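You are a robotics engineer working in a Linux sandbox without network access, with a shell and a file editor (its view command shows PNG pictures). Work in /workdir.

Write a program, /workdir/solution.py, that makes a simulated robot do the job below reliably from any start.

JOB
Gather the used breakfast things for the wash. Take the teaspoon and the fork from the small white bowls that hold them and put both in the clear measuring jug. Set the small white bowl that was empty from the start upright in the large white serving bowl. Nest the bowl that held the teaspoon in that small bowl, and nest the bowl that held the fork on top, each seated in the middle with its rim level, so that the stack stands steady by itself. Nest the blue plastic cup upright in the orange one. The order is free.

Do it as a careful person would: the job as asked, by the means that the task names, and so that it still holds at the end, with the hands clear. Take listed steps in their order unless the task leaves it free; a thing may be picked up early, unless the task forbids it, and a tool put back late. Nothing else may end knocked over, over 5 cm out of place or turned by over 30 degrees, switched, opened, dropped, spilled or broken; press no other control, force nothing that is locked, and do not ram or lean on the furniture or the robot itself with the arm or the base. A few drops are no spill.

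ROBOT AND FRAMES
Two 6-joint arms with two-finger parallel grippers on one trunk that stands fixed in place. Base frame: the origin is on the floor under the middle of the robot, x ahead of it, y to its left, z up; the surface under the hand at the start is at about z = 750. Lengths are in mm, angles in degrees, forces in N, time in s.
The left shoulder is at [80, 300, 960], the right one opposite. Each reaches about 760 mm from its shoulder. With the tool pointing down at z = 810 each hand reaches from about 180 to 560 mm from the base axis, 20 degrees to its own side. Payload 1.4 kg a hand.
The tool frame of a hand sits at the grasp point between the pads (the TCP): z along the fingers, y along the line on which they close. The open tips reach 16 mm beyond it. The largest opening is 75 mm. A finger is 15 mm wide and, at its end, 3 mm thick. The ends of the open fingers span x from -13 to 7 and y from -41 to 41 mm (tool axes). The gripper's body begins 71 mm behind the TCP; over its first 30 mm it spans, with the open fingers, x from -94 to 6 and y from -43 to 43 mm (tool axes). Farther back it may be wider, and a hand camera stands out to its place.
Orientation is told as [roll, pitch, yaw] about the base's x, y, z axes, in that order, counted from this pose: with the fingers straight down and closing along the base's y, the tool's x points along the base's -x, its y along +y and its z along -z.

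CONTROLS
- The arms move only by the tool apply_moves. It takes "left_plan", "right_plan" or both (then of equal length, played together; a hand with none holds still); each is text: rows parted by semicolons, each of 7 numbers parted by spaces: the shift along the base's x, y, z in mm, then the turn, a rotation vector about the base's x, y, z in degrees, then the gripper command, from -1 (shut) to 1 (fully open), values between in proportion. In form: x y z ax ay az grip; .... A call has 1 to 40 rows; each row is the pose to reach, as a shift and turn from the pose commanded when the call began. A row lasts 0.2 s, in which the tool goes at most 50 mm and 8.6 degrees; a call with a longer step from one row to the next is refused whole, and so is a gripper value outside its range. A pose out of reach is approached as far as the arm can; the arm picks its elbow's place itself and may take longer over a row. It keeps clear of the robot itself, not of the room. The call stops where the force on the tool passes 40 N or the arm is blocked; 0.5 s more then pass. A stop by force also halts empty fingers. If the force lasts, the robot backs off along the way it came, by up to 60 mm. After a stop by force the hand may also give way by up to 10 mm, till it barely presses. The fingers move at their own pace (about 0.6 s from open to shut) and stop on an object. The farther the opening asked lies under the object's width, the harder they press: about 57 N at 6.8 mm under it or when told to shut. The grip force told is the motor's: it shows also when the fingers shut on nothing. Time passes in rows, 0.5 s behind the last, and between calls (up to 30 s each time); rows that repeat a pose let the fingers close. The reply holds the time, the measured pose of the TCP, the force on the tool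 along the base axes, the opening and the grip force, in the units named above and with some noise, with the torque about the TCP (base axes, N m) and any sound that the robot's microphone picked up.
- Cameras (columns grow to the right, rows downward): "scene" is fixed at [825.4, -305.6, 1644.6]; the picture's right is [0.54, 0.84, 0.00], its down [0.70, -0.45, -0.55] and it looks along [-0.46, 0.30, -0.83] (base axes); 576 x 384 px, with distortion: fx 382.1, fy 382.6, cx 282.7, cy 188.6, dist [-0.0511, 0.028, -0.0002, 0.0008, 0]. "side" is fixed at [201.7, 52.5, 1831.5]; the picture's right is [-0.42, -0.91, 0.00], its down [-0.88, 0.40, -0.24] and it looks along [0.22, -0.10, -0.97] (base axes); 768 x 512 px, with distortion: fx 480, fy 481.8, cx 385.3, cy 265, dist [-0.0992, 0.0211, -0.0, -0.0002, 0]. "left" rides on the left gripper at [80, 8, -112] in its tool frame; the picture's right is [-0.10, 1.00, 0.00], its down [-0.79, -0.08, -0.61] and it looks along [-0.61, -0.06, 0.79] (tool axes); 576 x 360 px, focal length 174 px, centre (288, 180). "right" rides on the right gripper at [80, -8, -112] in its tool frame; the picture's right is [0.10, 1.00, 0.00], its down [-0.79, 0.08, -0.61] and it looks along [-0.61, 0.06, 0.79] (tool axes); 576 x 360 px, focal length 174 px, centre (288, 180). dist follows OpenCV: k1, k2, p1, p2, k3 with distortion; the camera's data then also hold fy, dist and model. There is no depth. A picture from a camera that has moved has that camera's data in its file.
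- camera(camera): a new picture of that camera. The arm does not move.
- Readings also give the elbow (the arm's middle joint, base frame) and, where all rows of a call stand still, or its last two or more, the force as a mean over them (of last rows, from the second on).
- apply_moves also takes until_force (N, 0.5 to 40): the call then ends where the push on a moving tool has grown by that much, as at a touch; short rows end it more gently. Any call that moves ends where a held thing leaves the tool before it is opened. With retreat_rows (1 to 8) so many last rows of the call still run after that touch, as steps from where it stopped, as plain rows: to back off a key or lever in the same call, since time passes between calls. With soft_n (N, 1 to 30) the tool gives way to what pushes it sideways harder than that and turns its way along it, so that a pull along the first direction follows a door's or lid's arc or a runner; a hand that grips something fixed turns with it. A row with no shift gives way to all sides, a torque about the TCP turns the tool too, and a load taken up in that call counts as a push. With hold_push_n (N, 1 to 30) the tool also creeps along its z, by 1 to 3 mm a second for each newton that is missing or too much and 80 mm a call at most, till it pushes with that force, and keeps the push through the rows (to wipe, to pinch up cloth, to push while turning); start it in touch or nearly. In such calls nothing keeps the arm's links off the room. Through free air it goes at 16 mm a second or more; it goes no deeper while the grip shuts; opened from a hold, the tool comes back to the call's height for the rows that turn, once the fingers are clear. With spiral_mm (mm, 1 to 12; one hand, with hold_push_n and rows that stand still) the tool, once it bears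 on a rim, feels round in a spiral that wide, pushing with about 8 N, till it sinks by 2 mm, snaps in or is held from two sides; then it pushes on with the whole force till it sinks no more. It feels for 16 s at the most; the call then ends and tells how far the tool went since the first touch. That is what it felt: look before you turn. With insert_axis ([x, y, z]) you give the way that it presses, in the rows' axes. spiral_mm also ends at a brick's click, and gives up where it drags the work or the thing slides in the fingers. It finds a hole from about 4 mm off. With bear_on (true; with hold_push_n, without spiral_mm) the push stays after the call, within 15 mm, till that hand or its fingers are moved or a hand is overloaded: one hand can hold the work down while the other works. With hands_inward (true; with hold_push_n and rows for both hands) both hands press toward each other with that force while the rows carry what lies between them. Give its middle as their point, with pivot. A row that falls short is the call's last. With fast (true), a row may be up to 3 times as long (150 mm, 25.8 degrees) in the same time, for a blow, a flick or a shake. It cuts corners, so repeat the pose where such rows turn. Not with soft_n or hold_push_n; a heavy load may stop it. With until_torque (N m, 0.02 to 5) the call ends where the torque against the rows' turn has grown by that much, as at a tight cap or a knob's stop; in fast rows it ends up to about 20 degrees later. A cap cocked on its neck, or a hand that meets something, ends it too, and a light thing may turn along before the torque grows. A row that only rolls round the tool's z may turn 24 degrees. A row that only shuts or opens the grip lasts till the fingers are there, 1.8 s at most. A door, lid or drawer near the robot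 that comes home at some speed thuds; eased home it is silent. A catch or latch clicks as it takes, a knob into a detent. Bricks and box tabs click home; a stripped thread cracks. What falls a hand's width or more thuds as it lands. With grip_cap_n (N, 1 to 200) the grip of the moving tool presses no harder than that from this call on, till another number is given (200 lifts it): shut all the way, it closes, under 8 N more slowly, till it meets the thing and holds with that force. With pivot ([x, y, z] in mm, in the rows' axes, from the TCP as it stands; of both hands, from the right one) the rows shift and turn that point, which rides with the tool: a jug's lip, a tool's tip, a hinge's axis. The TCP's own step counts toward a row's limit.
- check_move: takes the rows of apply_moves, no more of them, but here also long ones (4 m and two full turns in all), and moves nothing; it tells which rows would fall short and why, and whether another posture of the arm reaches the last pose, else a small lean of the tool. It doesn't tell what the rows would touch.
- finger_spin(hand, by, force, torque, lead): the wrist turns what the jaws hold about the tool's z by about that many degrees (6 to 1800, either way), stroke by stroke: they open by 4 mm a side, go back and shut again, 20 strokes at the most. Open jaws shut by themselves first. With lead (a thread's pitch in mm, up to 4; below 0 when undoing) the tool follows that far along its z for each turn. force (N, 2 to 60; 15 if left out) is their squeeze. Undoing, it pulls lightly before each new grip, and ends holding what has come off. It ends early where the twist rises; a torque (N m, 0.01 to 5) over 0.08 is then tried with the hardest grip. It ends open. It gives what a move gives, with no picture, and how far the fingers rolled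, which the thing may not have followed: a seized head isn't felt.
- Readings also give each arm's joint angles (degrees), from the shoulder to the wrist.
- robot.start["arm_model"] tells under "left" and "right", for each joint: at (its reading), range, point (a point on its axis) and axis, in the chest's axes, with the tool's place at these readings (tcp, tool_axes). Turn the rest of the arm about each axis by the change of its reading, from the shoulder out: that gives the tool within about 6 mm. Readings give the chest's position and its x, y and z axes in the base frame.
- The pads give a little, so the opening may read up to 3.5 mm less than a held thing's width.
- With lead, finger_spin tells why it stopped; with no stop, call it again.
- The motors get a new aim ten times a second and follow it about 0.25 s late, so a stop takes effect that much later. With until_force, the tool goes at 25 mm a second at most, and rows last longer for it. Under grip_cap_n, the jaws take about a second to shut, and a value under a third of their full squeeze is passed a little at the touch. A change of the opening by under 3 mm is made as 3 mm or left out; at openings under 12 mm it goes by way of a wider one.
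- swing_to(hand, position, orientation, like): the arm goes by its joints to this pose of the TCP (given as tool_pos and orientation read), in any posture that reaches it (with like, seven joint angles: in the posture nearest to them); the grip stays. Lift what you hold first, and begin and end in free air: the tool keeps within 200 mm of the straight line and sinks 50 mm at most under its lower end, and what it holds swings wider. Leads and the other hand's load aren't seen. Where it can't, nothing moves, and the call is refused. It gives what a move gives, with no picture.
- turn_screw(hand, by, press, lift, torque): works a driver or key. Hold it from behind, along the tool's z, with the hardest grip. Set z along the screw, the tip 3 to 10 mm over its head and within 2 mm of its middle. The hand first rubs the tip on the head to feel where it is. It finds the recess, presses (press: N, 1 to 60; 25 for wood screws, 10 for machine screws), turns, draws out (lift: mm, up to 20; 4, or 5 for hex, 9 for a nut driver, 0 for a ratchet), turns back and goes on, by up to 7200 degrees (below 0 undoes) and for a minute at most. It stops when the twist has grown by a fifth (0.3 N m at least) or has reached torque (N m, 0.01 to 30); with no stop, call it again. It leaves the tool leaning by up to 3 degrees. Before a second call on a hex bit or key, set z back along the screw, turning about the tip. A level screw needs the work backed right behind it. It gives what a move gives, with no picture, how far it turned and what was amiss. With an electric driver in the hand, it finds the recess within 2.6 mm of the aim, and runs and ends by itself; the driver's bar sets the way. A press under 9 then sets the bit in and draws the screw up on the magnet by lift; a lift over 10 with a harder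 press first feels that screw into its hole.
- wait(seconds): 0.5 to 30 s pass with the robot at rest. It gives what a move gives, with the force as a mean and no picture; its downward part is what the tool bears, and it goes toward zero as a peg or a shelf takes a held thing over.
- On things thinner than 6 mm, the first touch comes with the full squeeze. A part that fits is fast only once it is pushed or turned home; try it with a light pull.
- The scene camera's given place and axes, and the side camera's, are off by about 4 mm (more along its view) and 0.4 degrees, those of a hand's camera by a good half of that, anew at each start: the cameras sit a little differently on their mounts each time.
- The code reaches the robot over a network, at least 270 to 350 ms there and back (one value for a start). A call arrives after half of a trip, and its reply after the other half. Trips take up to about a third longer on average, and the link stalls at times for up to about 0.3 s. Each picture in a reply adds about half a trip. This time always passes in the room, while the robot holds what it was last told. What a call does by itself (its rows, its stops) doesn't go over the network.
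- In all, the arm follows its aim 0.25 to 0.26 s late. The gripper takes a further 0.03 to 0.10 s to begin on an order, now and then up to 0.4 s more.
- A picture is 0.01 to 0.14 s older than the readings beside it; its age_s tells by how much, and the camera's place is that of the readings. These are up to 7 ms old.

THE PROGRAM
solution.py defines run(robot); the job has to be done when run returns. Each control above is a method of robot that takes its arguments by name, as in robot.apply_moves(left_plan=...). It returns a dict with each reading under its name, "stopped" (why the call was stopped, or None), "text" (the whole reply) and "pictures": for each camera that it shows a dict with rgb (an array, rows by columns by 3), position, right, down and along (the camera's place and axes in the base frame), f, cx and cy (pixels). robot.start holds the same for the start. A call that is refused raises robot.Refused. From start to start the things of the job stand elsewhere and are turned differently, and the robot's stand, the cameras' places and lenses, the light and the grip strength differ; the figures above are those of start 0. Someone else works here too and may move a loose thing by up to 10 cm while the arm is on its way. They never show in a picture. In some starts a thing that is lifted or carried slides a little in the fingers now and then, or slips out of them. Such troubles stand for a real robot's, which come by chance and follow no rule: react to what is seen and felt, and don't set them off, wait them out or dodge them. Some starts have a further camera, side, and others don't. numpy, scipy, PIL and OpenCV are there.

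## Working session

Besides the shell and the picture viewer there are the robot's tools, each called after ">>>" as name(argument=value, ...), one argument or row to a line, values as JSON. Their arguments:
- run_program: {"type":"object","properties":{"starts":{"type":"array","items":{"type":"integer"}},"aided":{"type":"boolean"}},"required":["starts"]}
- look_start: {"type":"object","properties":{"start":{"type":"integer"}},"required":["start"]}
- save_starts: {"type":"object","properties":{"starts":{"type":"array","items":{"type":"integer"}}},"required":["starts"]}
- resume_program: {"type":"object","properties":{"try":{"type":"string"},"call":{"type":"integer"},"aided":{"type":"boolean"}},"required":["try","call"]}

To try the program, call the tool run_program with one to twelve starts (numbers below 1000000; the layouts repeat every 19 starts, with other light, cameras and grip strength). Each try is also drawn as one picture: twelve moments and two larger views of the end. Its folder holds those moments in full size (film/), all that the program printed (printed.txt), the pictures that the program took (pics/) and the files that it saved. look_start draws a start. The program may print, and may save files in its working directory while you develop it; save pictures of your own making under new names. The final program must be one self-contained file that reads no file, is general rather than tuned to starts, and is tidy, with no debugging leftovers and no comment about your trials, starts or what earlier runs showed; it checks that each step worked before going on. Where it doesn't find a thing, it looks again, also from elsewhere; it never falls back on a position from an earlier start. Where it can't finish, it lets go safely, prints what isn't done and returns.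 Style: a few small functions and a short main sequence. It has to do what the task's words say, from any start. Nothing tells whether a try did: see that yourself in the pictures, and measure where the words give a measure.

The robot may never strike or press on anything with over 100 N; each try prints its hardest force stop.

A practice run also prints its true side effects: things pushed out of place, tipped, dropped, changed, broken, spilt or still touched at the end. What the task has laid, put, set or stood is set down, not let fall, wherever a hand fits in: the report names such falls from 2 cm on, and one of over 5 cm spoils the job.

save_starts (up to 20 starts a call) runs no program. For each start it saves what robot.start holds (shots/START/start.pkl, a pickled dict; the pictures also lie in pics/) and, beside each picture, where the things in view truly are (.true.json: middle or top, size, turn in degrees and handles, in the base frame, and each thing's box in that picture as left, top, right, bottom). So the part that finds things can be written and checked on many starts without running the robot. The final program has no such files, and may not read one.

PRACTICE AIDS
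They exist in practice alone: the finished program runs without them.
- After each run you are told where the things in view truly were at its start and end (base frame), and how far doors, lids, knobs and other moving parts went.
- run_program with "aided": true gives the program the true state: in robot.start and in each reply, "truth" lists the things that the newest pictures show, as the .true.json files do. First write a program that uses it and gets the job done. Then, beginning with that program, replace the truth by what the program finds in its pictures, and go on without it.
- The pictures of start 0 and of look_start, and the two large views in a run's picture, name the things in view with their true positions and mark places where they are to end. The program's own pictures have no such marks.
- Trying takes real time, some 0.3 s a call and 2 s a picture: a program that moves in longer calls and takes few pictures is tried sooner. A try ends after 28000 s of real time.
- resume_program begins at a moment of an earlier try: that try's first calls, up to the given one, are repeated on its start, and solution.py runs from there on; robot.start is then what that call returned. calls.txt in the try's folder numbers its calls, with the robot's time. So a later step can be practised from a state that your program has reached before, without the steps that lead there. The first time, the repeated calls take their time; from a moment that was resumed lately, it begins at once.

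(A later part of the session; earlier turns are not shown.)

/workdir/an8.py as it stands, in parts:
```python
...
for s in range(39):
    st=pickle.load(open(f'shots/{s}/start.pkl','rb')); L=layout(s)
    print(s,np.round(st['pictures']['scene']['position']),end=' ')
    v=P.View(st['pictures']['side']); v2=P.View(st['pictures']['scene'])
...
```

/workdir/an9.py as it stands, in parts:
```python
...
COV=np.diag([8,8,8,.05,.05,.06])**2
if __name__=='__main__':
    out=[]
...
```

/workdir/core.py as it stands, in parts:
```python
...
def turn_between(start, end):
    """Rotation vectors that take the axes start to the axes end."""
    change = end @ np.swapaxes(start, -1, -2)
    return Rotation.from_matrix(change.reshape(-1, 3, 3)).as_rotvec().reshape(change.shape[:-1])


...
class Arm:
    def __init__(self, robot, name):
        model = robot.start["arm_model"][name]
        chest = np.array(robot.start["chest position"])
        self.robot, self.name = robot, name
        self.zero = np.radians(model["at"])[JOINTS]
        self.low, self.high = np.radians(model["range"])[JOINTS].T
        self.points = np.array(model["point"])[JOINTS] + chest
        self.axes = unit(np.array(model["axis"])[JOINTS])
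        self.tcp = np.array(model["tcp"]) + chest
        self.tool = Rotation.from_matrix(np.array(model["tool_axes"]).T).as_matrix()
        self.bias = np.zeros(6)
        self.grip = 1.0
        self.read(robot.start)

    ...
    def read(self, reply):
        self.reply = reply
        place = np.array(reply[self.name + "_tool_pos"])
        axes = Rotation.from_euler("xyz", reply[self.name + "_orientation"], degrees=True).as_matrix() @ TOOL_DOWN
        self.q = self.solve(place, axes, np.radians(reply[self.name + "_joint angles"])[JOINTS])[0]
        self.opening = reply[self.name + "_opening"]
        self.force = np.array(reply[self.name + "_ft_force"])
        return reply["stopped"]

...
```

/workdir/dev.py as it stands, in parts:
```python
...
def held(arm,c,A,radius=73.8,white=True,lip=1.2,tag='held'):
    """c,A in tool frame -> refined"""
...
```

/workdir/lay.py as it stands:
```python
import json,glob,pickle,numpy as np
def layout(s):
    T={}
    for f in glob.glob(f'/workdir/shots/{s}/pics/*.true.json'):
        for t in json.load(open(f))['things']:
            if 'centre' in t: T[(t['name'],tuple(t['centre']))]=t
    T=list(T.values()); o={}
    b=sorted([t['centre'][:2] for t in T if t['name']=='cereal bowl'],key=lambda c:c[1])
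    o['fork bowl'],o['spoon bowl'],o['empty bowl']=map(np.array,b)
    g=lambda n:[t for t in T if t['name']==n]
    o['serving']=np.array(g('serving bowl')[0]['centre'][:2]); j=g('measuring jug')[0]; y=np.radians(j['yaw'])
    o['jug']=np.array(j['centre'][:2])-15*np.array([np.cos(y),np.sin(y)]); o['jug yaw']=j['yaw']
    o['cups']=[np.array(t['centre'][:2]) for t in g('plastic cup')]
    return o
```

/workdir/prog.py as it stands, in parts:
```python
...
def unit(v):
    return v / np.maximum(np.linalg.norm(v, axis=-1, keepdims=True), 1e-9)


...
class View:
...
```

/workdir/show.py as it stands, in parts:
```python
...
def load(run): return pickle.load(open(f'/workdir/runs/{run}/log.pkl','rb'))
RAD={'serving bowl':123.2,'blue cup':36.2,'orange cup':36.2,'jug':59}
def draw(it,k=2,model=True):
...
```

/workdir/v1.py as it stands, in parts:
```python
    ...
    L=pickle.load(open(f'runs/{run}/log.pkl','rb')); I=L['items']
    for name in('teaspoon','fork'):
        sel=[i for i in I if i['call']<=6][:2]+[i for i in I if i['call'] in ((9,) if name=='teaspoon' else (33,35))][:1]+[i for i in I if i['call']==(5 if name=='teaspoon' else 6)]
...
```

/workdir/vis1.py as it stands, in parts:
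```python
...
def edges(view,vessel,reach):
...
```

View /workdir/viz/a.png

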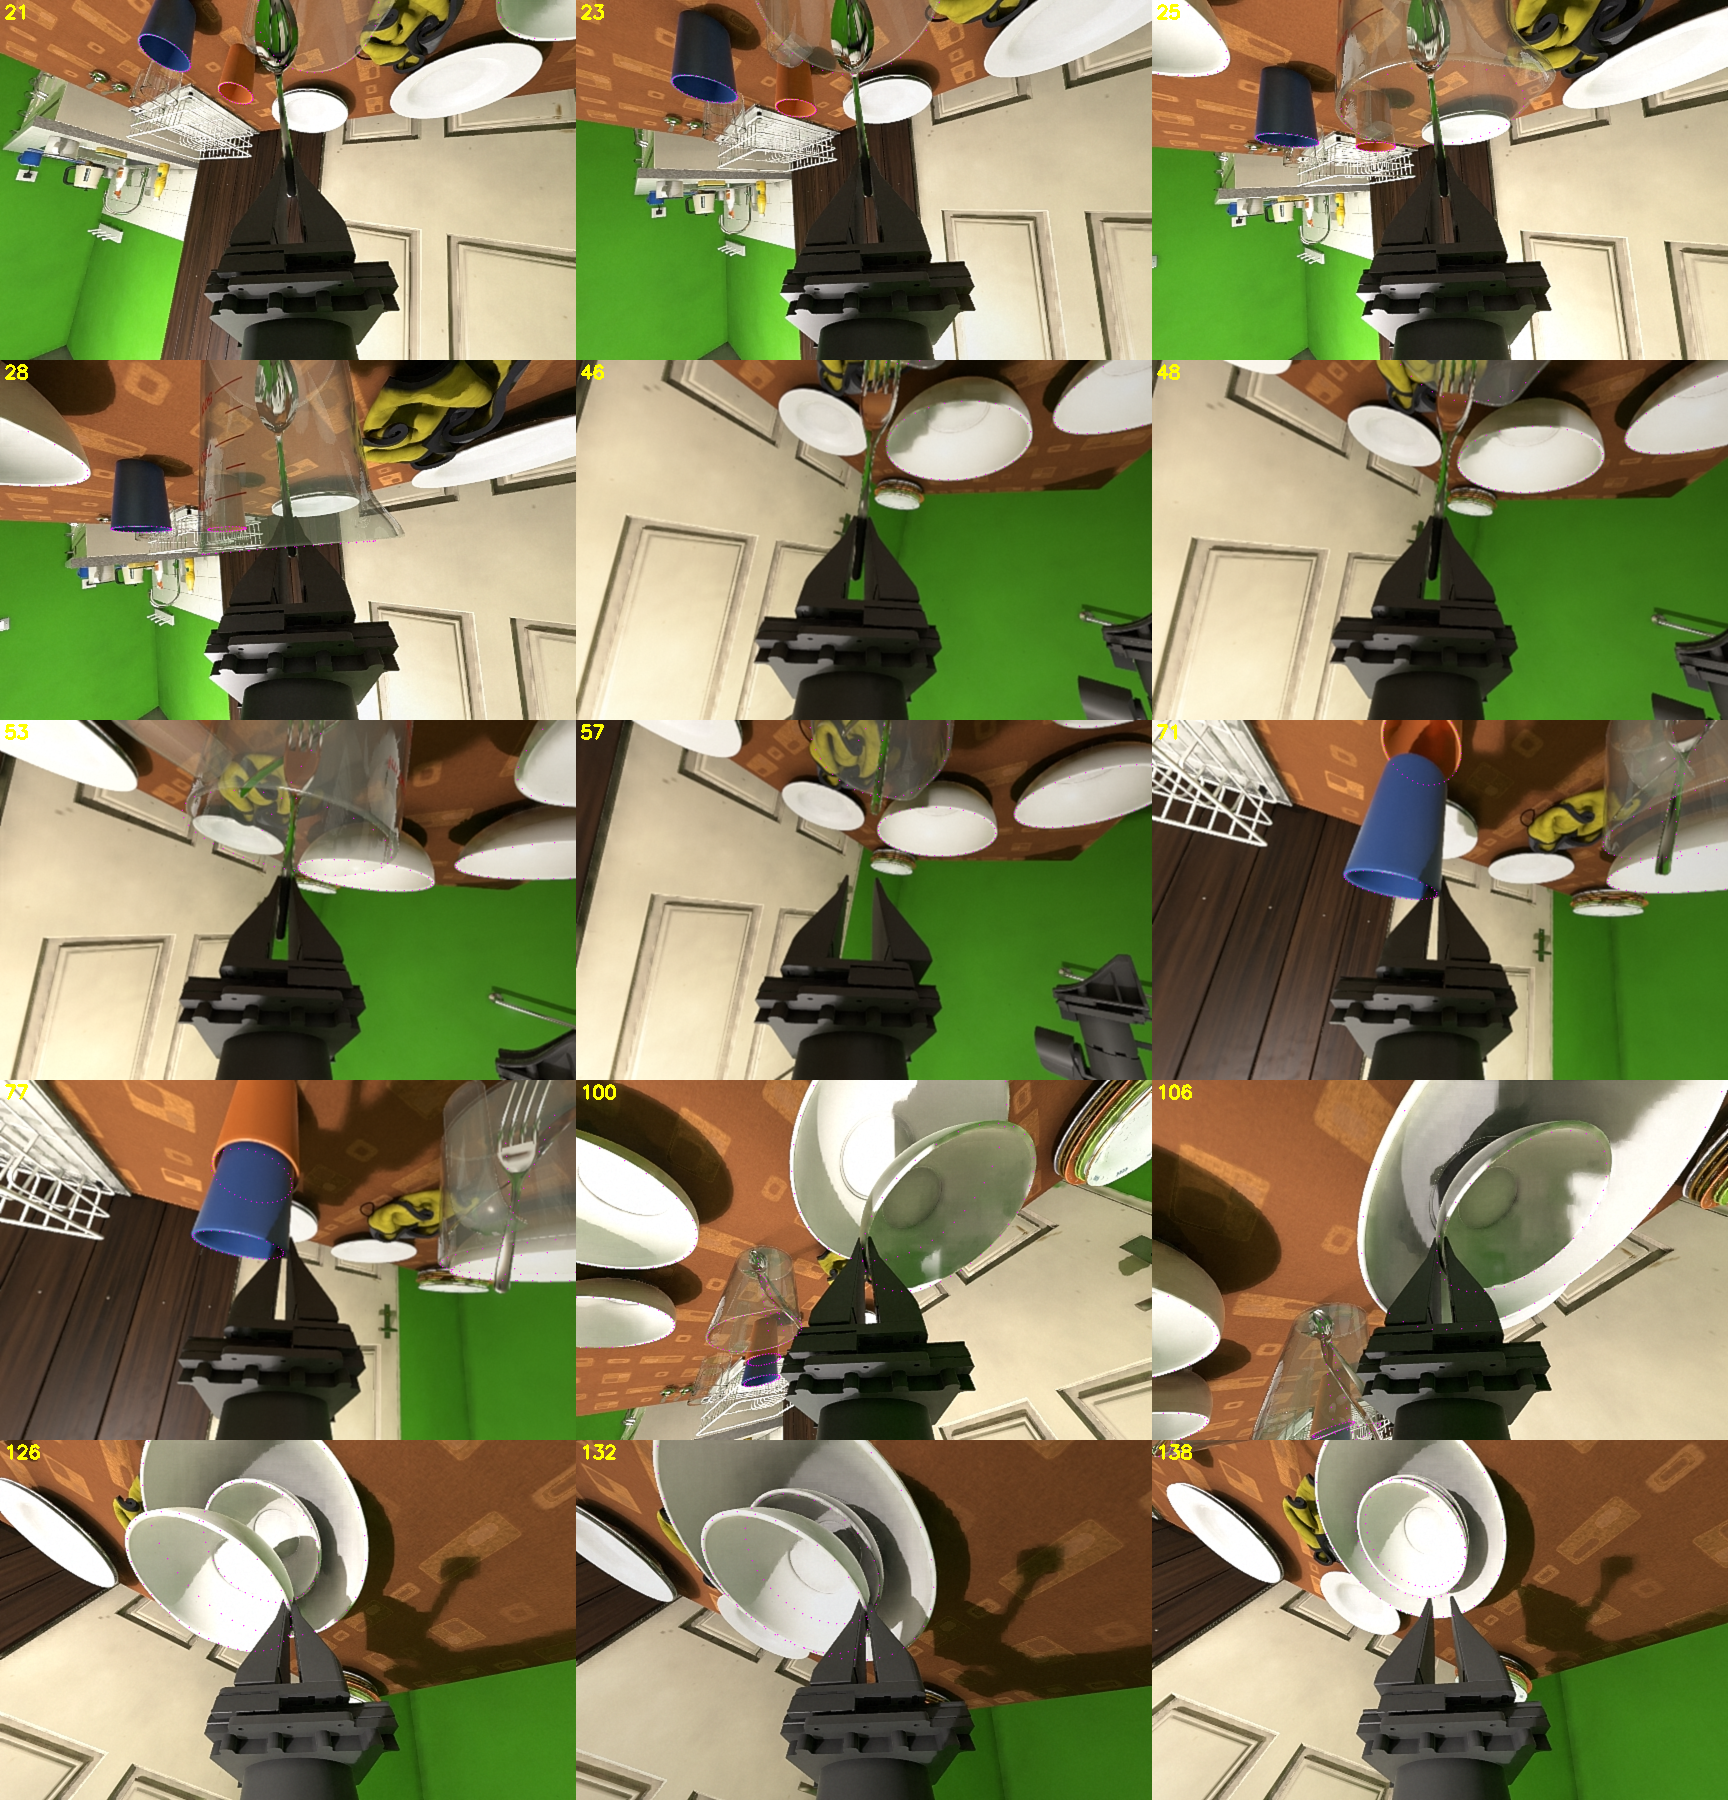

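```bash
cd /workdir && cat > an12.py <<'E'
# fit vessel profiles from well aligned pictures
import pickle
from vis1 import *
import vis1
np.set_printoptions(precision=1,suppress=True,linewidth=200)
D=[d for d in pickle.load(open('an9.pkl','rb')) if d['n']>200 and d['n']/d['seen']>.75]
print(len(D)); acc={}
for d in D:
    v=View(d['pic']); v.place,v.axes=d['pose']; v.clear=np.float32(d['clear'])
    for ves in d['V']:
        p,g,o,seen=edges(v,ves,5)
        if len(p)<10: continue
        k='serving' if ves.name[:4]=='serv' else ves.colour
        dep=ves.centre[2]-p[:,2]; gn=np.linalg.norm(g,axis=1); ok=gn>.5
        rad=unit((p-ves.centre)*[1,1,0])
        acc.setdefault(k,[]).append(np.c_[dep,o/gn,(g*rad).sum(1)/gn,g[:,2]/gn,edges.kind][ok])
for k,a in acc.items():
    a=np.vstack(a); print(k,len(a)); H=a[:,0].max()
    for lo,hi in zip([-1,.5,3,10,20,30,40,50,60,70,80,90,H-.5],[.5,3,10,20,30,40,50,60,70,80,90,H-.5,H+1]):
        for nm,m in(('up',a[:,3]>.5),('side',abs(a[:,3])<=.5),('down',a[:,3]<-.5)):
            for kind in(0,1):
                b=a[m&(a[:,0]>=lo)&(a[:,0]<hi)&(a[:,4]==kind)]
                if len(b)>25: print('   depth',lo,round(hi),nm,'front' if kind else '',len(b),np.percentile(b[:,1],[25,50,75]))
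E
python3 an12.py
```

```text
110
clear 6586
   depth -1 0 up  1659 [-1.  -0.3  1.2]
   depth -1 0 side  336 [-1.  -0.2  0.6]
   depth -1 0 down front 766 [0.3 1.4 2.3]
   depth 0.5 3 side  29 [-1.   0.   2.1]
   depth 3 10 side  148 [-2.  -0.1  0.8]
   depth 10 20 side  209 [-2.4 -0.7  0.6]
   depth 20 30 side  204 [-2.8 -0.9  0.4]
   depth 30 40 side  215 [-3.1 -0.8  0.7]
   depth 40 50 side  218 [-3.3 -1.4  0.3]
   depth 50 60 side  208 [-3.4 -1.8  0.3]
   depth 60 70 side  208 [-3.7 -1.7  0.7]
   depth 70 80 side  200 [-4.8 -2.9  0.6]
   depth 80 90 side  196 [-5.  -3.6  0.2]
   depth 90 144 side  1020 [-5.3 -4.1 -0. ]
   depth 144.5 146 side  477 [-4.7 -3.8 -0. ]
   depth 144.5 146 down  493 [-3.9 -3.2  1. ]
white 14934
   depth -1 0 up  2454 [-0.1  0.1  0.3]
   depth 0.5 3 up  2194 [-0.1  0.1  0.3]
   depth 0.5 3 side  4200 [-0.2  0.   0.2]
   depth 0.5 3 down front 697 [-0.   0.2  0.5]
   depth 3 10 side  728 [-0.9 -0.2  0.1]
   depth 10 20 side  975 [-2.3 -0.8  0.3]
   depth 20 30 side  1210 [-0.2  0.1  0.3]
   depth 30 40 side  459 [-0.   0.1  0.3]
   depth 30 40 down  616 [-0.2 -0.   0.1]
   depth 40 50 down  570 [-0.4 -0.2  0.1]
   depth 50 60 down  235 [-0.9 -0.6 -0.3]
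   depth 60 70 down  589 [-3.8 -2.  -0.7]
   depth 67.5 69 down  411 [-4.2 -3.2 -1.5]
serving 4383
   depth -1 0 up  1317 [-0.3 -0.   0.2]
   depth 0.5 3 up  203 [-0.   0.2  0.4]
   depth 0.5 3 side  470 [-0.1  0.   0.3]
   depth 0.5 3 down front 647 [-0.1  0.1  0.4]
   depth 3 10 side  67 [-0.6 -0.2  0.2]
   depth 10 20 side  159 [-2.6  0.   0.7]
   depth 20 30 side  146 [0.1 0.6 1. ]
   depth 30 40 side  97 [0.2 0.7 1. ]
   depth 40 50 side  137 [-0.2  0.2  0.6]
   depth 40 50 down  92 [-0.1  0.3  0.6]
   depth 50 60 down  300 [-0.6 -0.2  0.2]
   depth 60 70 down  113 [-0.6 -0.4  0. ]
   depth 70 80 down  277 [-1.1 -0.7 -0.3]
   depth 80 90 down  106 [-2.  -1.3 -0.7]
   depth 90 100 down  72 [-4.3 -2.6 -0.7]
   depth 99.5 101 down  180 [-7.4 -5.6 -3.6]
blue 3884
   depth -1 0 up  708 [-0.7 -0.1  0.1]
   depth -1 0 side  223 [-1.  -0.3  0.2]
   depth -1 0 down front 274 [-0.7 -0.3  0.2]
   depth 0.5 3 side  43 [-1.3  0.1  0.4]
   depth 3 10 side  129 [-0.3  0.1  0.4]
   depth 10 20 side  201 [-0.3  0.   0.3]
   depth 20 30 side  203 [-0.2  0.1  0.3]
   depth 30 40 side  201 [-0.2  0.1  0.3]
   depth 40 50 side  203 [-0.2  0.1  0.3]
   depth 50 60 side  203 [-0.2  0.1  0.4]
   depth 60 70 side  208 [-0.3  0.   0.4]
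   depth 70 80 side  208 [-0.2  0.1  0.4]
   depth 80 90 side  205 [-0.1  0.1  0.5]
   depth 90 100 side  206 [-0.2  0.   0.4]
   depth 99.5 101 side  323 [-0.6 -0.2  0.3]
   depth 99.5 101 down  335 [-1.1 -0.4  0.1]
orange 5449
   depth -1 0 up  1136 [-2.  -0.2  0.2]
   depth -1 0 side  245 [-1.3  0.1  0.6]
   depth -1 0 down front 428 [-0.5 -0.   0.3]
   depth 0.5 3 side  64 [-1.4  0.2  0.8]
   depth 3 10 side  199 [-1.   0.1  0.8]
   depth 10 20 side  290 [-0.6  0.1  0.7]
   depth 20 30 side  294 [-0.4  0.1  0.7]
   depth 30 40 side  291 [-0.4  0.1  0.6]
   depth 40 50 side  290 [-0.4  0.1  0.7]
   depth 50 60 side  287 [-0.4  0.2  0.8]
   depth 60 70 side  277 [-0.3  0.2  0.7]
   depth 70 80 side  278 [-0.1  0.3  0.9]
   depth 80 90 side  266 [0.  0.4 1. ]
   depth 90 100 side  240 [-0.1  0.4  1.3]
   depth 99.5 101 side  281 [-0.6  0.1  2.3]
   depth 99.5 101 down  583 [-1.  -0.1  0.5]
```

```bash
cd /workdir && cat > prog.py <<'E'
"""Gathers the breakfast things: cutlery into the jug, the bowls into a stack, one cup into the other.

Lengths are in mm. Every vessel is a known shape whose outline is fitted to the pictures; the same fit tells how far
the cameras and hands are from where they are read. Each thing is taken, put in its place and checked there.
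"""
from itertools import permutations

import cv2
import numpy as np
from scipy.linalg import block_diag
from scipy.spatial.transform import Rotation

TABLE = 750.0
X, Y, UP = np.eye(3)
TOOL_DOWN = np.diag([-1.0, 1.0, -1.0])
JOINTS = [0, 1, 3, 4, 5, 6]
JOINT_PLAY = np.radians([0.25, 0.8, 0.45, 0.33, 0.38, 0.32])
RANDOM = np.random.default_rng(0)

# Vessels: (depth below the rim, outer radius).
BOWL = [(0, 73.6), (1.2, 75), (8, 74), (18, 71.5), (28, 68), (38, 62.5), (48, 55), (58, 44), (67, 31)]
SERVING_BOWL = [(0, 123), (2, 125), (12, 123), (26, 119.5), (41, 113), (56, 104), (71, 90.5), (85, 73.5), (99, 50)]
CUP = [(0, 36.3), (1, 36.5), (50, 32.6), (100, 28.5)]
JUG = [(0, 59.7), (1, 60), (72, 54), (145, 48)]
# Cutlery: (way from the grip toward the head, height, half width), from the handle's end to the tip.
TEASPOON = [(-22, -1, 4), (-8, 0, 4), (6, 1, 3.8), (20, 3, 3.3), (34, 6, 2.6), (48, 9, 2), (61, 10, 2),
            (74, 6, 9), (86, 4, 14), (98, 4, 14), (110, 6, 8)]
FORK = [(-50, -3, 5.5), (-33, -2, 5.5), (-16, -1, 5.3), (1, 0, 5), (18, 1, 4), (35, 0, 3.2), (52, -2, 3),
        (70, -5, 8), (86, -7, 12), (112, 0, 12), (139, 14, 10)]


class Trouble(Exception):
    """A step did not go as planned."""


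def trace(*a):
    pass


# Geometry

def unit(v):
    return v / np.maximum(length(v)[..., None], 1e-9)


def length(v):
    return np.linalg.norm(v, axis=-1)


def ramp(value, low, high):
    return np.clip((value - low) / (high - low), 0, 1)


def grid(*values):
    return [v.ravel() for v in np.meshgrid(*values, indexing="ij")]


def apply(matrix, v):
    return (matrix @ np.asarray(v, float)[..., None])[..., 0]


def turn(vector):
    """Rotation matrices from rotation vectors of any leading shape."""
    return Rotation.from_rotvec(vector.reshape(-1, 3)).as_matrix().reshape(vector.shape + (3,))


def about(axis, degrees):
    return turn(np.radians(degrees)[..., None] * axis)


def turn_between(start, end):
    """Rotation vectors that take the axes start to the axes end."""
    change = end @ np.swapaxes(start, -1, -2)
    return Rotation.from_matrix(change.reshape(-1, 3, 3)).as_rotvec().reshape(change.shape[:-1])


def placed(points, centres, axes):
    """Points of a body's own frame in the base frame, for each of the body's poses."""
    return centres[..., None, :] + points @ np.swapaxes(axes, -1, -2)


def resample(rows, run, marks):
    return np.stack([np.interp(marks, run, column) for column in rows.T], -1)


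def ring(count):
    angle = np.linspace(0, 2 * np.pi, count, endpoint=False)
    return np.stack([np.cos(angle), np.sin(angle), 0 * angle], 1)


def box(xs, ys, zs):
    return np.stack(grid(xs, ys, zs), 1).astype(float)


# Arms

class Arm:
    """q holds the joint readings, error the six joints' offsets and a shift that give the true pose."""

    def __init__(self, robot, name):
        model, chest = robot.start["arm_model"][name], np.array(robot.start["chest position"])
        self.robot, self.name = robot, name
        self.zero = np.radians(model["at"])[JOINTS]
        self.low, self.high = np.radians(model["range"])[JOINTS].T
        self.pivots, self.spindles = np.array(model["point"])[JOINTS] + chest, unit(np.array(model["axis"])[JOINTS])
        self.tcp, self.tool = np.array(model["tcp"]) + chest, Rotation.from_matrix(np.array(model["tool_axes"]).T).as_matrix()
        self.error, self.lag, self.grip, self.load = np.zeros(9), np.zeros(6), 75, None
        self.read(robot.start)
        self.seen_at = self.q

    def forward(self, q, error=np.zeros(9)):
        """The tool's place and axes, the joints' places, and the Jacobian (turns scaled by 200 mm)."""
        axes, shift, pivots, spindles = np.eye(3) + 0 * q[..., :1, None], error[6:], [], []
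        for i, (pivot, spindle) in enumerate(zip(self.pivots, self.spindles)):
            pivots.append(axes @ pivot + shift)
            spindles.append(axes @ spindle)
            axes = axes @ turn(spindle * (q[..., i, None] + error[i] - self.zero[i]))
            shift = pivots[-1] - axes @ pivot
        place, pivots, spindles = axes @ self.tcp + shift, np.stack(pivots, -2), np.stack(spindles, -2)
        jacobian = np.concatenate([np.cross(spindles, place[..., None, :] - pivots), 200 * spindles], -1)
        return place, axes @ self.tool, pivots, jacobian

    def solve(self, place, axes, error, seed):
        """Joint readings for tool poses, and by how much they miss."""
        q = np.broadcast_to(seed, place.shape[:-1] + (6,))
        for _ in range(22):
            now, now_axes, _, jacobian = self.forward(q, error)
            miss = np.concatenate([place - now, 200 * turn_between(now_axes, axes)], -1)
            step = np.linalg.solve(jacobian @ np.swapaxes(jacobian, -1, -2) + 100 * np.eye(6), jacobian @ miss[..., None])[..., 0]
            q = np.clip(q + step / np.maximum(1, np.abs(step).max(-1, keepdims=True) / 0.4), self.low, self.high)
        return q, length(miss)

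    def slack(self, place, axes):
        """Degrees left to the nearest joint limit or to the stretched elbow; negative out of reach."""
        q, miss = self.solve(place, axes, self.error, self.zero)
        return (np.degrees(np.minimum(q - self.low, self.high - q)) - [0, 0, 22, 0, 0, 0]).min(-1) - miss

    def pose(self):
        return self.forward(self.q, self.error)[:2]

    def read(self, reply):
        place = np.array(reply[self.name + "_tool_pos"])
        axes = Rotation.from_euler("xyz", reply[self.name + "_orientation"], degrees=True).as_matrix() @ TOOL_DOWN
        self.q = self.solve(place, axes, np.zeros(9), np.radians(reply[self.name + "_joint angles"])[JOINTS])[0]
        self.opening = reply[self.name + "_opening"]

    def play(self, shifts, turns):
        rows = np.column_stack([shifts, np.degrees(turns), np.full(len(shifts), self.grip / 37.5 - 1)])
        reply = self.robot.apply_moves(**{self.name + "_plan": "; ".join(" ".join(f"{v:.2f}" for v in row) for row in rows)})
        self.read(reply)
        if reply["stopped"]:
            raise Trouble(reply["stopped"])

    def follow(self, postures, pace=1.0):
        """Goes through joint postures; each joint is led by the play that its friction gives it."""
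        aims, first_lag = [self.q], self.lag
        for before, posture in zip([self.q, *postures], postures):
            self.lag = np.clip(self.lag + 10 * (posture - before), -JOINT_PLAY, JOINT_PLAY)
            aims.append(posture + self.lag - first_lag)
        places, axes = self.forward(np.array(aims))[:2]
        run = np.r_[0, np.maximum(length(np.diff(places, axis=0)) / 26, length(turn_between(axes[:-1], axes[1:])) / 0.09).cumsum()]
        places, axes = self.forward(resample(np.array(aims), run, np.linspace(0, run[-1], int(run[-1] / pace) + 2)))[:2]
        for first in range(0, len(places) - 1, 32):
            self.play(places[first + 1:first + 33] - places[first], turn_between(axes[first], axes[first + 1:first + 33]))

    def line(self, place, axes=None, pace=0.5):
        start, start_axes = self.pose()
        share = np.linspace(0, 1, 2 + int(length(place - start) / 25))[1:, None]
        spin = turn_between(start_axes, start_axes if axes is None else axes)
        self.follow(self.solve(start + share * (place - start), turn(share * spin) @ start_axes, self.error, self.q)[0], pace)

    def jaws(self, opening):
        self.grip = opening
        self.play(np.zeros((2, 3)), np.zeros((2, 3)))

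    def parts(self, opening):
        """The corners of the hand's convex parts in tool axes: two fingers, the slide, the motor, the camera."""
        sections = ((16, (-4, 3), 3), (0, (-13, 7), 6), (-35, (-27, 7), 14), (-71, (-60, 7), 24))
        fingers = [np.vstack([box(xs, side * (opening / 2 + np.array([0, thick])), [z]) for z, xs, thick in sections]) for side in (-1, 1)]
        return fingers + [box((-94, 7), (-45, 45), (-71, -101)), box((-76, -12), (-32, 32), (-101, -150)), box((72, 108), (-24, 24), (-105, -142))]

    def skin(self, opening):
        """Points spread over the hand, in tool axes."""
        parts = self.parts(opening)
        points = [np.linspace(finger[:-4], finger[4:], 5).reshape(-1, 3) for finger in parts[:2]]
        points += [box(*map(np.linspace, block[0], block[-1], (5, 5, 2))) for block in parts[2:]]
        return np.vstack(points + [np.linspace([-10, 0, -130], [72, 0, -125], 5)])


# Things

class Thing:
    """centre and axes are its pose; hold is that pose in the tool's axes while it is held."""

    def __init__(self, name):
        self.name, self.centre, self.axes = name, None, np.eye(3)
        self.hold = self.inside = None

    def follow(self, arm):
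        place, axes = arm.pose()
        self.centre, self.axes = place + axes @ self.hold[0], axes @ self.hold[1]

    def note_hold(self, arm):
        place, axes = arm.pose()
        self.hold = axes.T @ (self.centre - place), axes.T @ self.axes

    def level(self):
        return self.inside.level() + 1 if self.inside else 0


class Vessel(Thing):
    """centre is the middle of the rim; seat is the height of its rim over that of the vessel it is to stand in."""

    def __init__(self, name, colour, profile, seat=None):
        super().__init__(name)
        self.colour, self.seat = colour, seat
        self.depths, self.radii = np.array(profile, float).T
        self.height = self.depths[-1]

    def radius(self, depth):
        return np.interp(depth, self.depths, self.radii)

    def surface(self, count=72):
        """Rings on the outer wall, as far down as it shows."""
        depths = np.minimum(self.depths, self.seat) if self.inside and self.seat > 0 else self.depths
        rings = self.radius(depths)[:, None, None] * ring(count) - depths[:, None, None] * UP
        return placed(rings.reshape(-1, 3), self.centre, self.axes)

    def distance(self, points):
        depth, out = self.centre[2] - points[..., 2], length(points[..., :2] - self.centre[:2])
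        wall = np.maximum(-depth, np.abs(out - self.radius(depth) + 2) - 2)
        handle = np.maximum(np.maximum(-depth + 12, np.abs(out - 90) - 22), 0) + 4
        return np.minimum(wall, handle) if self.colour == "clear" else wall


class Utensil(Thing):
    """centre is the grip on the handle; the first axis points to the head, the third off the upper face.

    rest is the grip's height over the rim of a bowl that the utensil lies across."""

    def __init__(self, name, stations, rest):
        super().__init__(name)
        along, height, self.widths = np.array(stations, float).T
        self.spine, self.rest, self.bowl = np.stack([along, 0 * along, height], 1), rest, None
        self.tip = self.spine[-1] + 4 * X

    def surface(self, count=None):
        return placed(self.spine, self.centre, self.axes)

    def distance(self, points):
        return (length(points[..., None, :] - self.surface()) - self.widths).min(-1)


# Pictures

class View:
    def __init__(self, name, picture):
        self.name = name
        self.place, self.axes = self.given = (
            np.array(picture["position"], float),
            Rotation.from_matrix(np.array([picture[key] for key in ("right", "down", "along")]).T).as_matrix())
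        self.focal = np.array([picture["f"], picture.get("fy", picture["f"])])
        self.middle, self.dist = np.array([picture["cx"], picture["cy"]]) - 0.5, picture.get("dist", np.zeros(5))
        self.rgb = cv2.GaussianBlur(np.asarray(picture["rgb"], np.float32), (0, 0), 0.7)
        self.clear = np.pad(np.ones(np.subtract(self.rgb.shape[:2], 4), np.float32), 2)
        self.blurred = {}

    def project(self, points):
        x, y, z = np.moveaxis((points - self.place) @ self.axes, -1, 0)
        z = np.maximum(z, np.hypot(x, y) / 3 + 1)
        x, y = x / z, y / z
        k1, k2, p1, p2, k3 = self.dist
        r2 = np.minimum(x * x + y * y, 1.5)
        gain = 1 + r2 * (k1 + r2 * (k2 + r2 * k3))
        bent = [x * gain + 2 * p1 * x * y + p2 * (r2 + 2 * x * x), y * gain + 2 * p2 * x * y + p1 * (r2 + 2 * y * y)]
        return np.stack(bent, -1) * self.focal + self.middle

    def colours(self, pixels, blur):
        """Logarithms of red, green and blue, so that differences don't depend on the light."""
        if blur not in self.blurred:
            self.blurred[blur] = cv2.GaussianBlur(np.log(self.rgb + 10), (0, 0), blur / 2.5)
        return sample(self.blurred[blur], pixels)

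    def without(self, mask, points):
        """The mask less the pixels that a convex body hides."""
        if ((points - self.place) @ self.axes[:, 2]).min() < 5:
            return mask
        return cv2.fillConvexPoly(mask.copy(), cv2.convexHull(np.int32(self.project(points))), 0)


def sample(image, pixels):
    flat = np.float32(pixels).reshape(-1, pixels.shape[-2], 2)
    return cv2.remap(image, flat, None, cv2.INTER_LINEAR).reshape(pixels.shape[:-1] + image.shape[2:])


def outward(pixels):
    """Outward normals of a closed curve."""
    normals = unit((np.roll(pixels, -1, 0) - np.roll(pixels, 1, 0)) @ [[0, -1], [1, 0]])
    return normals * np.sign((normals * (pixels - pixels.mean(0))).sum())


def outline(view, vessel, count):
    """Points where the view's rays graze the vessel, and the picture's outward normals there."""
    mesh = vessel.surface()
    hull = cv2.convexHull(np.float32(view.project(mesh)), returnPoints=False)[:, 0]
    corners = mesh[np.r_[hull, hull[0]]]
    run = np.r_[0, length(np.diff(corners, axis=0)).cumsum()]
    points = resample(corners, run, np.linspace(0, run[-1], count, endpoint=False))
    return points, outward(view.project(points))


def contrast(colour, inner, outer):
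    """From 0 to 1: how well the colours on both sides of an outline suit a vessel of that colour."""
    red, green, blue = np.moveaxis(inner, -1, 0)
    paler, step = blue - outer[..., 2], length(inner - outer)
    if colour == "white":
        return ramp(np.maximum(paler, -0.7 * paler), 0.03, 0.5) * ramp(blue - red, -0.7, -0.4) * ramp(blue, 3.4, 3.9)
    if colour == "blue":
        return ramp(step, 0.1, 0.7) * ramp(blue - red, -0.2, 0.1)
    if colour == "orange":
        return ramp(step, 0.1, 0.5) * ramp(red - green, 0.4, 0.6)
    return ramp(paler, 0.02, 0.2) * ramp(blue - red, -0.1, -0.25)


def likeness(view, vessel, mask, blur=2.5, twists=np.zeros((1, 6)), pivot=0):
    """The shares of the outline that match the picture and that are in sight, for each shift and turn of the vessel."""
    points, normals = outline(view, vessel, 40)
    pixels = view.project(points + twists[:, None, :3] + np.cross(twists[:, None, 3:], points - pivot))
    inner, outer = (view.colours(pixels + side * blur * normals, blur) for side in (-1, 1))
    seen = sample(mask, pixels)
    return np.array([(contrast(vessel.colour, inner, outer) * seen).mean(1), seen.mean(1)])


def utensil_likeness(view, utensil, centres, axes, blur):
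    """The shares of a utensil that stand out from both sides and that are in sight, for each of these poses."""
    beyond = [utensil.spine[0] - 12 * X, utensil.spine[-1] + 14 * X]
    points = placed(np.vstack([beyond[0], utensil.spine, beyond[1]]), centres, axes)
    pixels = view.project(points)
    widths = np.pad(utensil.widths, 1, "edge") * view.focal[0] / np.maximum((points - view.place) @ view.axes[:, 2], 30)
    aside = unit(np.gradient(pixels, axis=1)) @ [[0, -1], [1, 0]] * (widths[..., None] + 1 + blur)
    middle, one, other = (view.colours(pixels + side * aside, blur) for side in (0, -1, 1))
    stands_out = ramp(((middle - one) * (middle - other)).sum(-1), 0, 0.6) ** 0.5 * (0.6 + 0.4 * ramp(middle[..., 1] - middle[..., 2], 0.05, 0.2))
    seen = sample(view.clear, pixels)
    return np.array([(stands_out * seen) @ np.r_[-1, np.ones(len(utensil.spine)), -1], seen[:, 1:-1].sum(1)]) / len(utensil.spine)


def edges(view, vessel, mask, reach):
    """Points of the outline and the near rim, their pixels' gain per mm, and how far off the picture's edges lie."""
    points, normals = outline(view, vessel, 120)
    rim = vessel.surface()[72:144]
    near = ((view.project(points) - view.project(rim)[:, None]) * normals).sum(2).min(1) > 2 * reach + 1
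    points, normals = np.vstack([points, rim[near]]), np.vstack([normals, outward(view.project(rim))[near]])
    pixels, steps = view.project(points), np.arange(-reach - 0.5, reach + 0.6, 0.5)
    gain = apply(np.stack([view.project(points + d) - pixels for d in 0.1 * np.eye(3)], 1) * 10, normals)
    probes = pixels[:, None] + steps[:, None] * normals[:, None]
    change = np.gradient(sample(view.rgb, probes), axis=1) * (sample(mask, probes) > 0.99)[..., None]
    pale = vessel.colour in ("white", "clear")
    strength = np.abs(change[..., 2]) if pale else length(change) / 1.5
    favour = np.where(pale & (change[..., 2] > 0), 0.55, 1) * (1 - 0.4 * (steps / reach) ** 2)
    best = (np.minimum(strength, 6 + strength / 10) * favour)[:, 1:-1].argmax(1) + 1
    a, b, c = (strength[np.arange(len(best)), best + k] for k in (-1, 0, 1))
    offsets = steps[best] + np.clip(0.25 * (a - c) / np.minimum(a - 2 * b + c, -1e-3), -0.5, 0.5)
    found = (sample(mask, pixels[None])[0] > 0.99) & (b > (0.8 if vessel.colour == "clear" else 1.5))
    return points[found], gain[found], offsets[found]


def search(score, trials, spread, blurs):
    """Keeps the best trials and breeds new ones ever closer round them. Returns the best one and its score."""
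    for blur in blurs:
        scores = score(trials, blur)
        best = trials[np.argsort(-scores)[:len(trials) // 30]]
        trials = np.vstack([best, best.repeat(29, 0) + RANDOM.normal(size=(29 * len(best), len(spread))) @ spread * blur / blurs[0]])
    return best[0], scores.max()


def robust_step(rows, offsets, reach, information, pull):
    """A least-squares step that explains the offsets but for outliers; and the information that it rests on."""
    step = np.zeros(rows.shape[1])
    for _ in range(6):
        weight = 1 / (1 + ((offsets - rows @ step) / (reach / 2.5)) ** 2) ** 2 / reach ** 2
        total = rows.T @ (weight[:, None] * rows) + information
        step = np.linalg.solve(total, rows.T @ (weight * offsets) + information @ pull)
    return step, total


def fit_loose(views, vessel, pivot, spread, reaches):
    """Shifts and turns a vessel about a pivot to match the pictures. Returns the share of its outline that does."""
    centre, axes, twist = vessel.centre, vessel.axes, np.zeros(6)
    for reach in reaches:
        points, gain, offsets = map(np.concatenate, zip(*[edges(view, vessel, view.clear, reach) for view in views]))
        twist += robust_step(np.hstack([gain, np.cross(points - pivot, gain)]), offsets, reach, np.linalg.inv(spread.T @ spread), -twist)[0]
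        vessel.centre, vessel.axes = pivot + twist[:3] + turn(twist[3:]) @ (centre - pivot), turn(twist[3:]) @ axes
    return (np.abs(offsets) < 0.8).sum() / max(30, 120 * sum(likeness(view, vessel, view.clear)[1, 0] for view in views))


def fit_widely(views, vessel, pivot, spread):
    """As fit_loose, for a vessel that may be well away from where it is thought to be."""
    centre, axes = vessel.centre, vessel.axes
    near = fit_loose(views, vessel, pivot, spread, (6, 4, 3, 2, 1.5, 1.5)), vessel.centre, vessel.axes
    if near[0] > 0.75:
        return near[0]
    vessel.centre, vessel.axes = centre, axes
    score = lambda trials, blur: sum(likeness(view, vessel, view.clear, blur, trials @ spread, pivot)[0] for view in views) - 0.003 * length(trials) ** 2
    twist = search(score, 1.5 * RANDOM.normal(size=(1500, 6)), 0.5 * np.eye(6), (9, 6, 4, 2.5))[0] @ spread
    vessel.centre, vessel.axes = pivot + twist[:3] + turn(twist[3:]) @ (centre - pivot), turn(twist[3:]) @ axes
    far = fit_loose(views, vessel, pivot, spread, (6, 4, 3, 2, 1.5, 1.5)), vessel.centre, vessel.axes
    share, vessel.centre, vessel.axes = far if far[0] > near[0] + 0.05 else near
    return share


# What is known of the scene

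class World:
    """A Kalman filter over the errors of the fixed cameras and of the arms, and the places of the vessels."""

    def __init__(self, robot):
        self.robot = robot
        self.arms = {name: Arm(robot, name) for name in ("left", "right")}
        self.fixed = [name for name in ("scene", "side") if name in robot.start["pictures"]]
        self.serving = Vessel("serving bowl", "white", SERVING_BOWL)
        self.bowls = [Vessel(f"small bowl {i}", "white", BOWL) for i in range(3)]
        self.blue, self.orange = Vessel("blue cup", "blue", CUP, 44), Vessel("orange cup", "orange", CUP)
        self.jug = Vessel("jug", "clear", JUG)
        self.vessels = [self.serving, *self.bowls, self.blue, self.orange, self.jug]
        self.cutlery = [Utensil("teaspoon", TEASPOON, -8), Utensil("fork", FORK, 6)]
        spreads = {name: np.diag([5, 5, 7, 0.008, 0.008, 0.008]) for name in self.fixed}
        spreads.update({name: arm_spread(arm, [1, 2.5, 2.5, 2.5, 1.5, 3], 5) for name, arm in self.arms.items()})
        spreads.update({vessel: np.eye(2) for vessel in self.vessels})
        ends = np.cumsum([len(spread) for spread in spreads.values()])
        self.slot = {key: slice(end - len(spreads[key]), end) for key, end in zip(spreads, ends)}
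        self.state, self.cov = np.zeros(ends[-1]), block_diag(*[spread.T @ spread for spread in spreads.values()])

    def standing(self):
        return [vessel for vessel in self.vessels if vessel.centre is not None and not vessel.hold]

    def put(self, vessel, centre, doubt):
        """Sets a vessel down in the model, with all that it holds."""
        for thing in self.vessels + self.cutlery:
            if thing.inside is vessel and thing in self.vessels:
                self.put(thing, thing.centre + centre - vessel.centre, doubt)
        slot = self.slot[vessel]
        vessel.centre, self.state[slot] = np.array(centre), centre[:2]
        self.cov[slot], self.cov[:, slot] = 0, 0
        self.cov[slot, slot] = doubt ** 2 * np.eye(2)

    def adopt(self, state, view):
        """Takes over a state. Returns a pivot, and how the view's own part of the state shifts and turns it about that."""
        self.state = state
        for vessel in self.standing():
            vessel.centre = np.r_[state[self.slot[vessel]], vessel.centre[2]]
        for name, arm in self.arms.items():
            arm.error = state[self.slot[name]]
        error, (place, axes) = state[self.slot[view.name]], view.given
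        if view.name in self.fixed:
            view.place, view.axes = place + error[:3], turn(error[3:]) @ axes
            return view.place, np.eye(6)
        arm = self.arms[view.name]
        (read, read_axes, *_), (true, true_axes, _, jacobian) = arm.forward(arm.q), arm.forward(arm.q, error)
        view.place, view.axes = true + true_axes @ read_axes.T @ (place - read), true_axes @ read_axes.T @ axes
        return true, np.vstack([jacobian / np.repeat([1, 200], 3), np.eye(3, 6)])

    def picture(self, name):
        """A new picture, with the robot masked out."""
        view = View(name, self.robot.camera(camera=name)["pictures"][name])
        self.adopt(self.state, view)
        for arm in self.arms.values():
            place, axes, pivots, _ = arm.forward(arm.q, arm.error)
            own = arm.name == name
            bodies = [placed(part + np.sign(part - part.mean(0)) * (2 if own else 8), place, axes) for part in arm.parts(arm.opening)[:4]]
            bodies += [np.vstack([end + box(*[(-35, 35)] * 3) for end in link]) for link in zip(pivots[1:], pivots[2:]) if not own]
            for body in bodies:
                view.clear = view.without(view.clear, body)
            if own:
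                far = min(1, np.abs(arm.q - arm.seen_at).max() / 0.7)
                spread, arm.seen_at = arm_spread(arm, np.full(6, 0.2 + 0.4 * far), 0.7 + 2 * far), arm.q
                self.cov[self.slot[name], self.slot[name]] += spread.T @ spread
        for vessel in self.standing():
            self.cov[self.slot[vessel], self.slot[vessel]] += 0.5 * np.eye(2)
        return view

    def masks(self, view):
        """For each standing vessel, the pixels where no nearer one hides it."""
        def remoteness(vessel):
            return remoteness(vessel.inside) - 0.1 if vessel.inside else length(vessel.centre - view.place)
        mask, masks = view.clear, {}
        for vessel in sorted((v for v in self.vessels if v.centre is not None), key=lambda v: 0 if v.hold else remoteness(v)):
            if not vessel.hold:
                masks[vessel] = mask
            mask = mask if vessel.colour == "clear" else view.without(mask, vessel.surface())
        return masks

    def refine(self, view, prior):
        """Fits the state to the picture's edges. Returns its covariance."""
        information = np.linalg.inv(self.cov)
        for reach in (5, 3.5, 2.5, 1.5, 1.5):
            pivot, motion = self.adopt(self.state, view)
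            rows, offsets = [], []
            for vessel, mask in self.masks(view).items():
                points, gain, offset = edges(view, vessel, mask, reach)
                rows.append(np.zeros((len(points), len(prior))))
                rows[-1][:, self.slot[view.name]] = -np.hstack([gain, np.cross(points - pivot, gain)]) @ motion.T
                rows[-1][:, self.slot[vessel]] = gain[:, :2]
                offsets.append(offset)
            step, total = robust_step(np.vstack(rows), np.concatenate(offsets), reach, information, prior - self.state)
            self.adopt(self.state + step, view)
        return np.linalg.inv(total)

    def align(self, view):
        """Corrects the state by a picture, if the picture matches it. view.match tells how well each vessel does."""
        prior, slot, masks = self.state, self.slot[view.name], self.masks(view)
        (pivot, motion), spread = self.adopt(prior, view), np.linalg.cholesky(self.cov[slot, slot]).T

        def score(trials, blur):
            matches = (likeness(view, v, mask, blur, -trials @ spread @ motion, pivot)[0] for v, mask in masks.items() if v.colour != "clear")
            return sum(matches) - 0.006 * length(trials) ** 2
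        guess = prior.copy()
        guess[slot] += search(score, 1.4 * RANDOM.normal(size=(900, len(spread))), 0.5 * np.eye(len(spread)), (9, 6, 4, 2.5))[0] @ spread
        self.adopt(guess, view)
        cov = self.refine(view, prior)
        view.match = {vessel: likeness(view, vessel, mask)[:, 0] for vessel, mask in self.masks(view).items()}
        matched, seen = sum(view.match.values())
        view.good = matched > 0.2 and matched > 0.4 * seen
        self.cov = cov if view.good else self.cov
        self.adopt(self.state if view.good else prior, view)
        return view

    def look(self, name):
        for arm in self.arms.values():
            if arm.load:
                arm.load.follow(arm)
        return self.align(self.picture(name))

    def survey(self):
        return [self.look(name) for name in self.fixed + list(self.arms)]

    def clearance(self, points, ignore=None):
        """How near these points come to the table, to what may lie flat on it, and to the things of the job."""
        things = self.standing() + [u for u in self.cutlery if u.centre is not None and not u.hold]
        return np.min([points[..., 2] - TABLE - 40] + [thing.distance(points) for thing in things if thing is not ignore], axis=(0, -1))


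def arm_spread(arm, degrees, shift):
    """Independent errors of an arm, as rows: joint offsets that leave the tool's place as it is, and shifts."""
    offsets = np.radians(degrees)[:, None] * np.hstack([np.eye(6), -arm.forward(arm.q)[3][:, :3]])
    return np.vstack([offsets, shift * np.eye(3, 9, 6)])


def find_vessel(world, vessel, views, tiles):
    """Searches squares of the table, 200 mm wide, for a vessel. Returns how well the best place matches, and that place."""
    others = [v for v in world.standing() if v is not vessel and not v.inside]
    shifts = np.pad(box(*[np.arange(-100, 100, 6)] * 2, [0]), ((0, 0), (0, 3)))
    stand_in, found = Vessel(vessel.name, vessel.colour, np.c_[vessel.depths, vessel.radii]), []
    for tile in tiles:
        stand_in.centre = np.r_[tile[:2], TABLE + vessel.height]
        centres = stand_in.centre + shifts[:, :3]
        free = np.min([length(centres - arm.pivots[0]) for arm in world.arms.values()], 0) < 770
        for other in others:
            free &= length(centres[:, :2] - other.centre[:2]) > vessel.radii[-1] + other.radii[0]
        if free.any():
            matched, seen = sum(likeness(view, stand_in, view.clear, 3, shifts[free]) for view in views)
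            share = matched / (seen + 0.2 * len(views))
            found.append((share.max(), centres[free][share.argmax()]))
    return max(found, key=lambda f: f[0], default=(0, None))
E
cat > an13.py <<'E'
# offline: global detection on the saved start pictures
import pickle,sys,time,numpy as np,prog as P
from prog import *
from lay import layout
np.set_printoptions(precision=2,suppress=True,linewidth=200)
class Fake:
    def __init__(s,st,side=True):
        s.start=dict(st); s.start['pictures']={k:v for k,v in st['pictures'].items() if side or k!='side'}
    def camera(s,camera): return {'pictures':s.start['pictures']}
TILES=box([330,530,730],np.arange(-500,501,200),[0])
if __name__=='__main__':
  for s in range(int(sys.argv[1]),int(sys.argv[2])):
    t0=time.time(); w=World(Fake(pickle.load(open(f'shots/{s}/start.pkl','rb')),False)); L=layout(s); out=[]
    views=[w.picture(n) for n in w.fixed]
    T={w.serving:[L['serving']],w.jug:[L['jug']],w.blue:L['cups'],w.orange:L['cups'],**{b:[L[k] for k in('fork bowl','spoon bowl','empty bowl')] for b in w.bowls}}
    for v in w.vessels:
        if v is w.blue: views=w.survey(); out.append(str([int(x.good) for x in views]))
        sc,c=find_vessel(w,v,views,TILES); w.put(v,c,8); out.append(f'{v.name[:3]} {sc:.2f} {min(np.linalg.norm(c[:2]-t) for t in T[v]):3.0f}')
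    print(s,' | '.join(out),f'{time.time()-t0:.0f}s',flush=True)
E
export OMP_NUM_THREADS=1; python3 an13.py 0 10 > a.txt & python3 an13.py 10 20 > b.txt; wait; cat a.txt b.txt
```

```text
0 ser 0.82  14 | sma 0.76  12 | sma 0.75  12 | sma 0.74  11 | [1, 1, 1] | blu 0.58   7 | ora 0.33   7 | jug 0.50  11 1s
1 ser 0.75   4 | sma 0.75   3 | sma 0.72   4 | sma 0.67  13 | [1, 1, 1] | blu 0.54  10 | ora 0.47   9 | jug 0.34  18 1s
2 ser 0.81   8 | sma 0.78   8 | sma 0.76   7 | sma 0.72   4 | [1, 1, 1] | blu 0.69   6 | ora 0.33   4 | jug 0.48  12 1s
3 ser 0.81   6 | sma 0.82  15 | sma 0.78   6 | sma 0.75   6 | [1, 1, 1] | blu 0.54   3 | ora 0.31   5 | jug 0.50   4 1s
4 ser 0.81  10 | sma 0.82  10 | sma 0.77   8 | sma 0.77  10 | [1, 1, 1] | blu 0.49   9 | ora 0.37  11 | jug 0.50   6 1s
5 ser 0.80   4 | sma 0.83   9 | sma 0.77  10 | sma 0.76   4 | [1, 1, 1] | blu 0.59   6 | ora 0.35   8 | jug 0.44   8 1s
6 ser 0.76   7 | sma 0.70   8 | sma 0.66   7 | sma 0.65   4 | [1, 1, 1] | blu 0.58   9 | ora 0.36   6 | jug 0.48  11 1s
7 ser 0.83  15 | sma 0.81   0 | sma 0.80   4 | sma 0.78  15 | [1, 1, 1] | blu 0.56   6 | ora 0.39   4 | jug 0.52  10 1s
8 ser 0.81   0 | sma 0.80   6 | sma 0.73   6 | sma 0.69   8 | [1, 1, 1] | blu 0.49   6 | ora 0.54   5 | jug 0.62   2 1s
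9 ser 0.77  15 | sma 0.75  16 | sma 0.71  34 | sma 0.63  22 | [1, 1, 1] | blu 0.51  14 | ora 0.54  16 | jug 0.32  11 1s
10 ser 0.78  23 | sma 0.77  29 | sma 0.70  14 | sma 0.60  14 | [1, 1, 1] | blu 0.56   7 | ora 0.34  12 | jug 0.54   9 1s
11 ser 0.81  14 | sma 0.76   8 | sma 0.69  13 | sma 0.60   9 | [1, 1, 1] | blu 0.57   9 | ora 0.48   2 | jug 0.41   6 1s
12 ser 0.83   4 | sma 0.83  10 | sma 0.83   4 | sma 0.69   3 | [1, 1, 1] | blu 0.60   8 | ora 0.33   9 | jug 0.52   4 1s
13 ser 0.76   6 | sma 0.80  25 | sma 0.72  13 | sma 0.71  11 | [1, 1, 1] | blu 0.50  12 | ora 0.48  10 | jug 0.56   2 1s
14 ser 0.81  15 | sma 0.83  14 | sma 0.79  10 | sma 0.70   8 | [1, 1, 1] | blu 0.55   8 | ora 0.35   5 | jug 0.45  13 2s
15 ser 0.83  18 | sma 0.83  16 | sma 0.83   4 | sma 0.78  15 | [1, 1, 1] | blu 0.58   6 | ora 0.50   8 | jug 0.47   8 1s
16 ser 0.83  22 | sma 0.83  21 | sma 0.82  20 | sma 0.80  16 | [1, 1, 1] | blu 0.66   8 | ora 0.36  12 | jug 0.48  10 1s
17 ser 0.80   3 | sma 0.77   6 | sma 0.76   8 | sma 0.59   8 | [1, 1, 1] | blu 0.65   7 | ora 0.34   8 | jug 0.37   1 1s
18 ser 0.80   8 | sma 0.79   4 | sma 0.75   9 | sma 0.73  15 | [1, 1, 1] | blu 0.66  12 | ora 0.43   4 | jug 0.35  16 1s
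19 ser 0.77  13 | sma 0.63  16 | sma 0.58  18 | sma 0.50 481 | [1, 1, 1] | blu 0.54  13 | ora 0.44  15 | jug 0.45  14 1s
```

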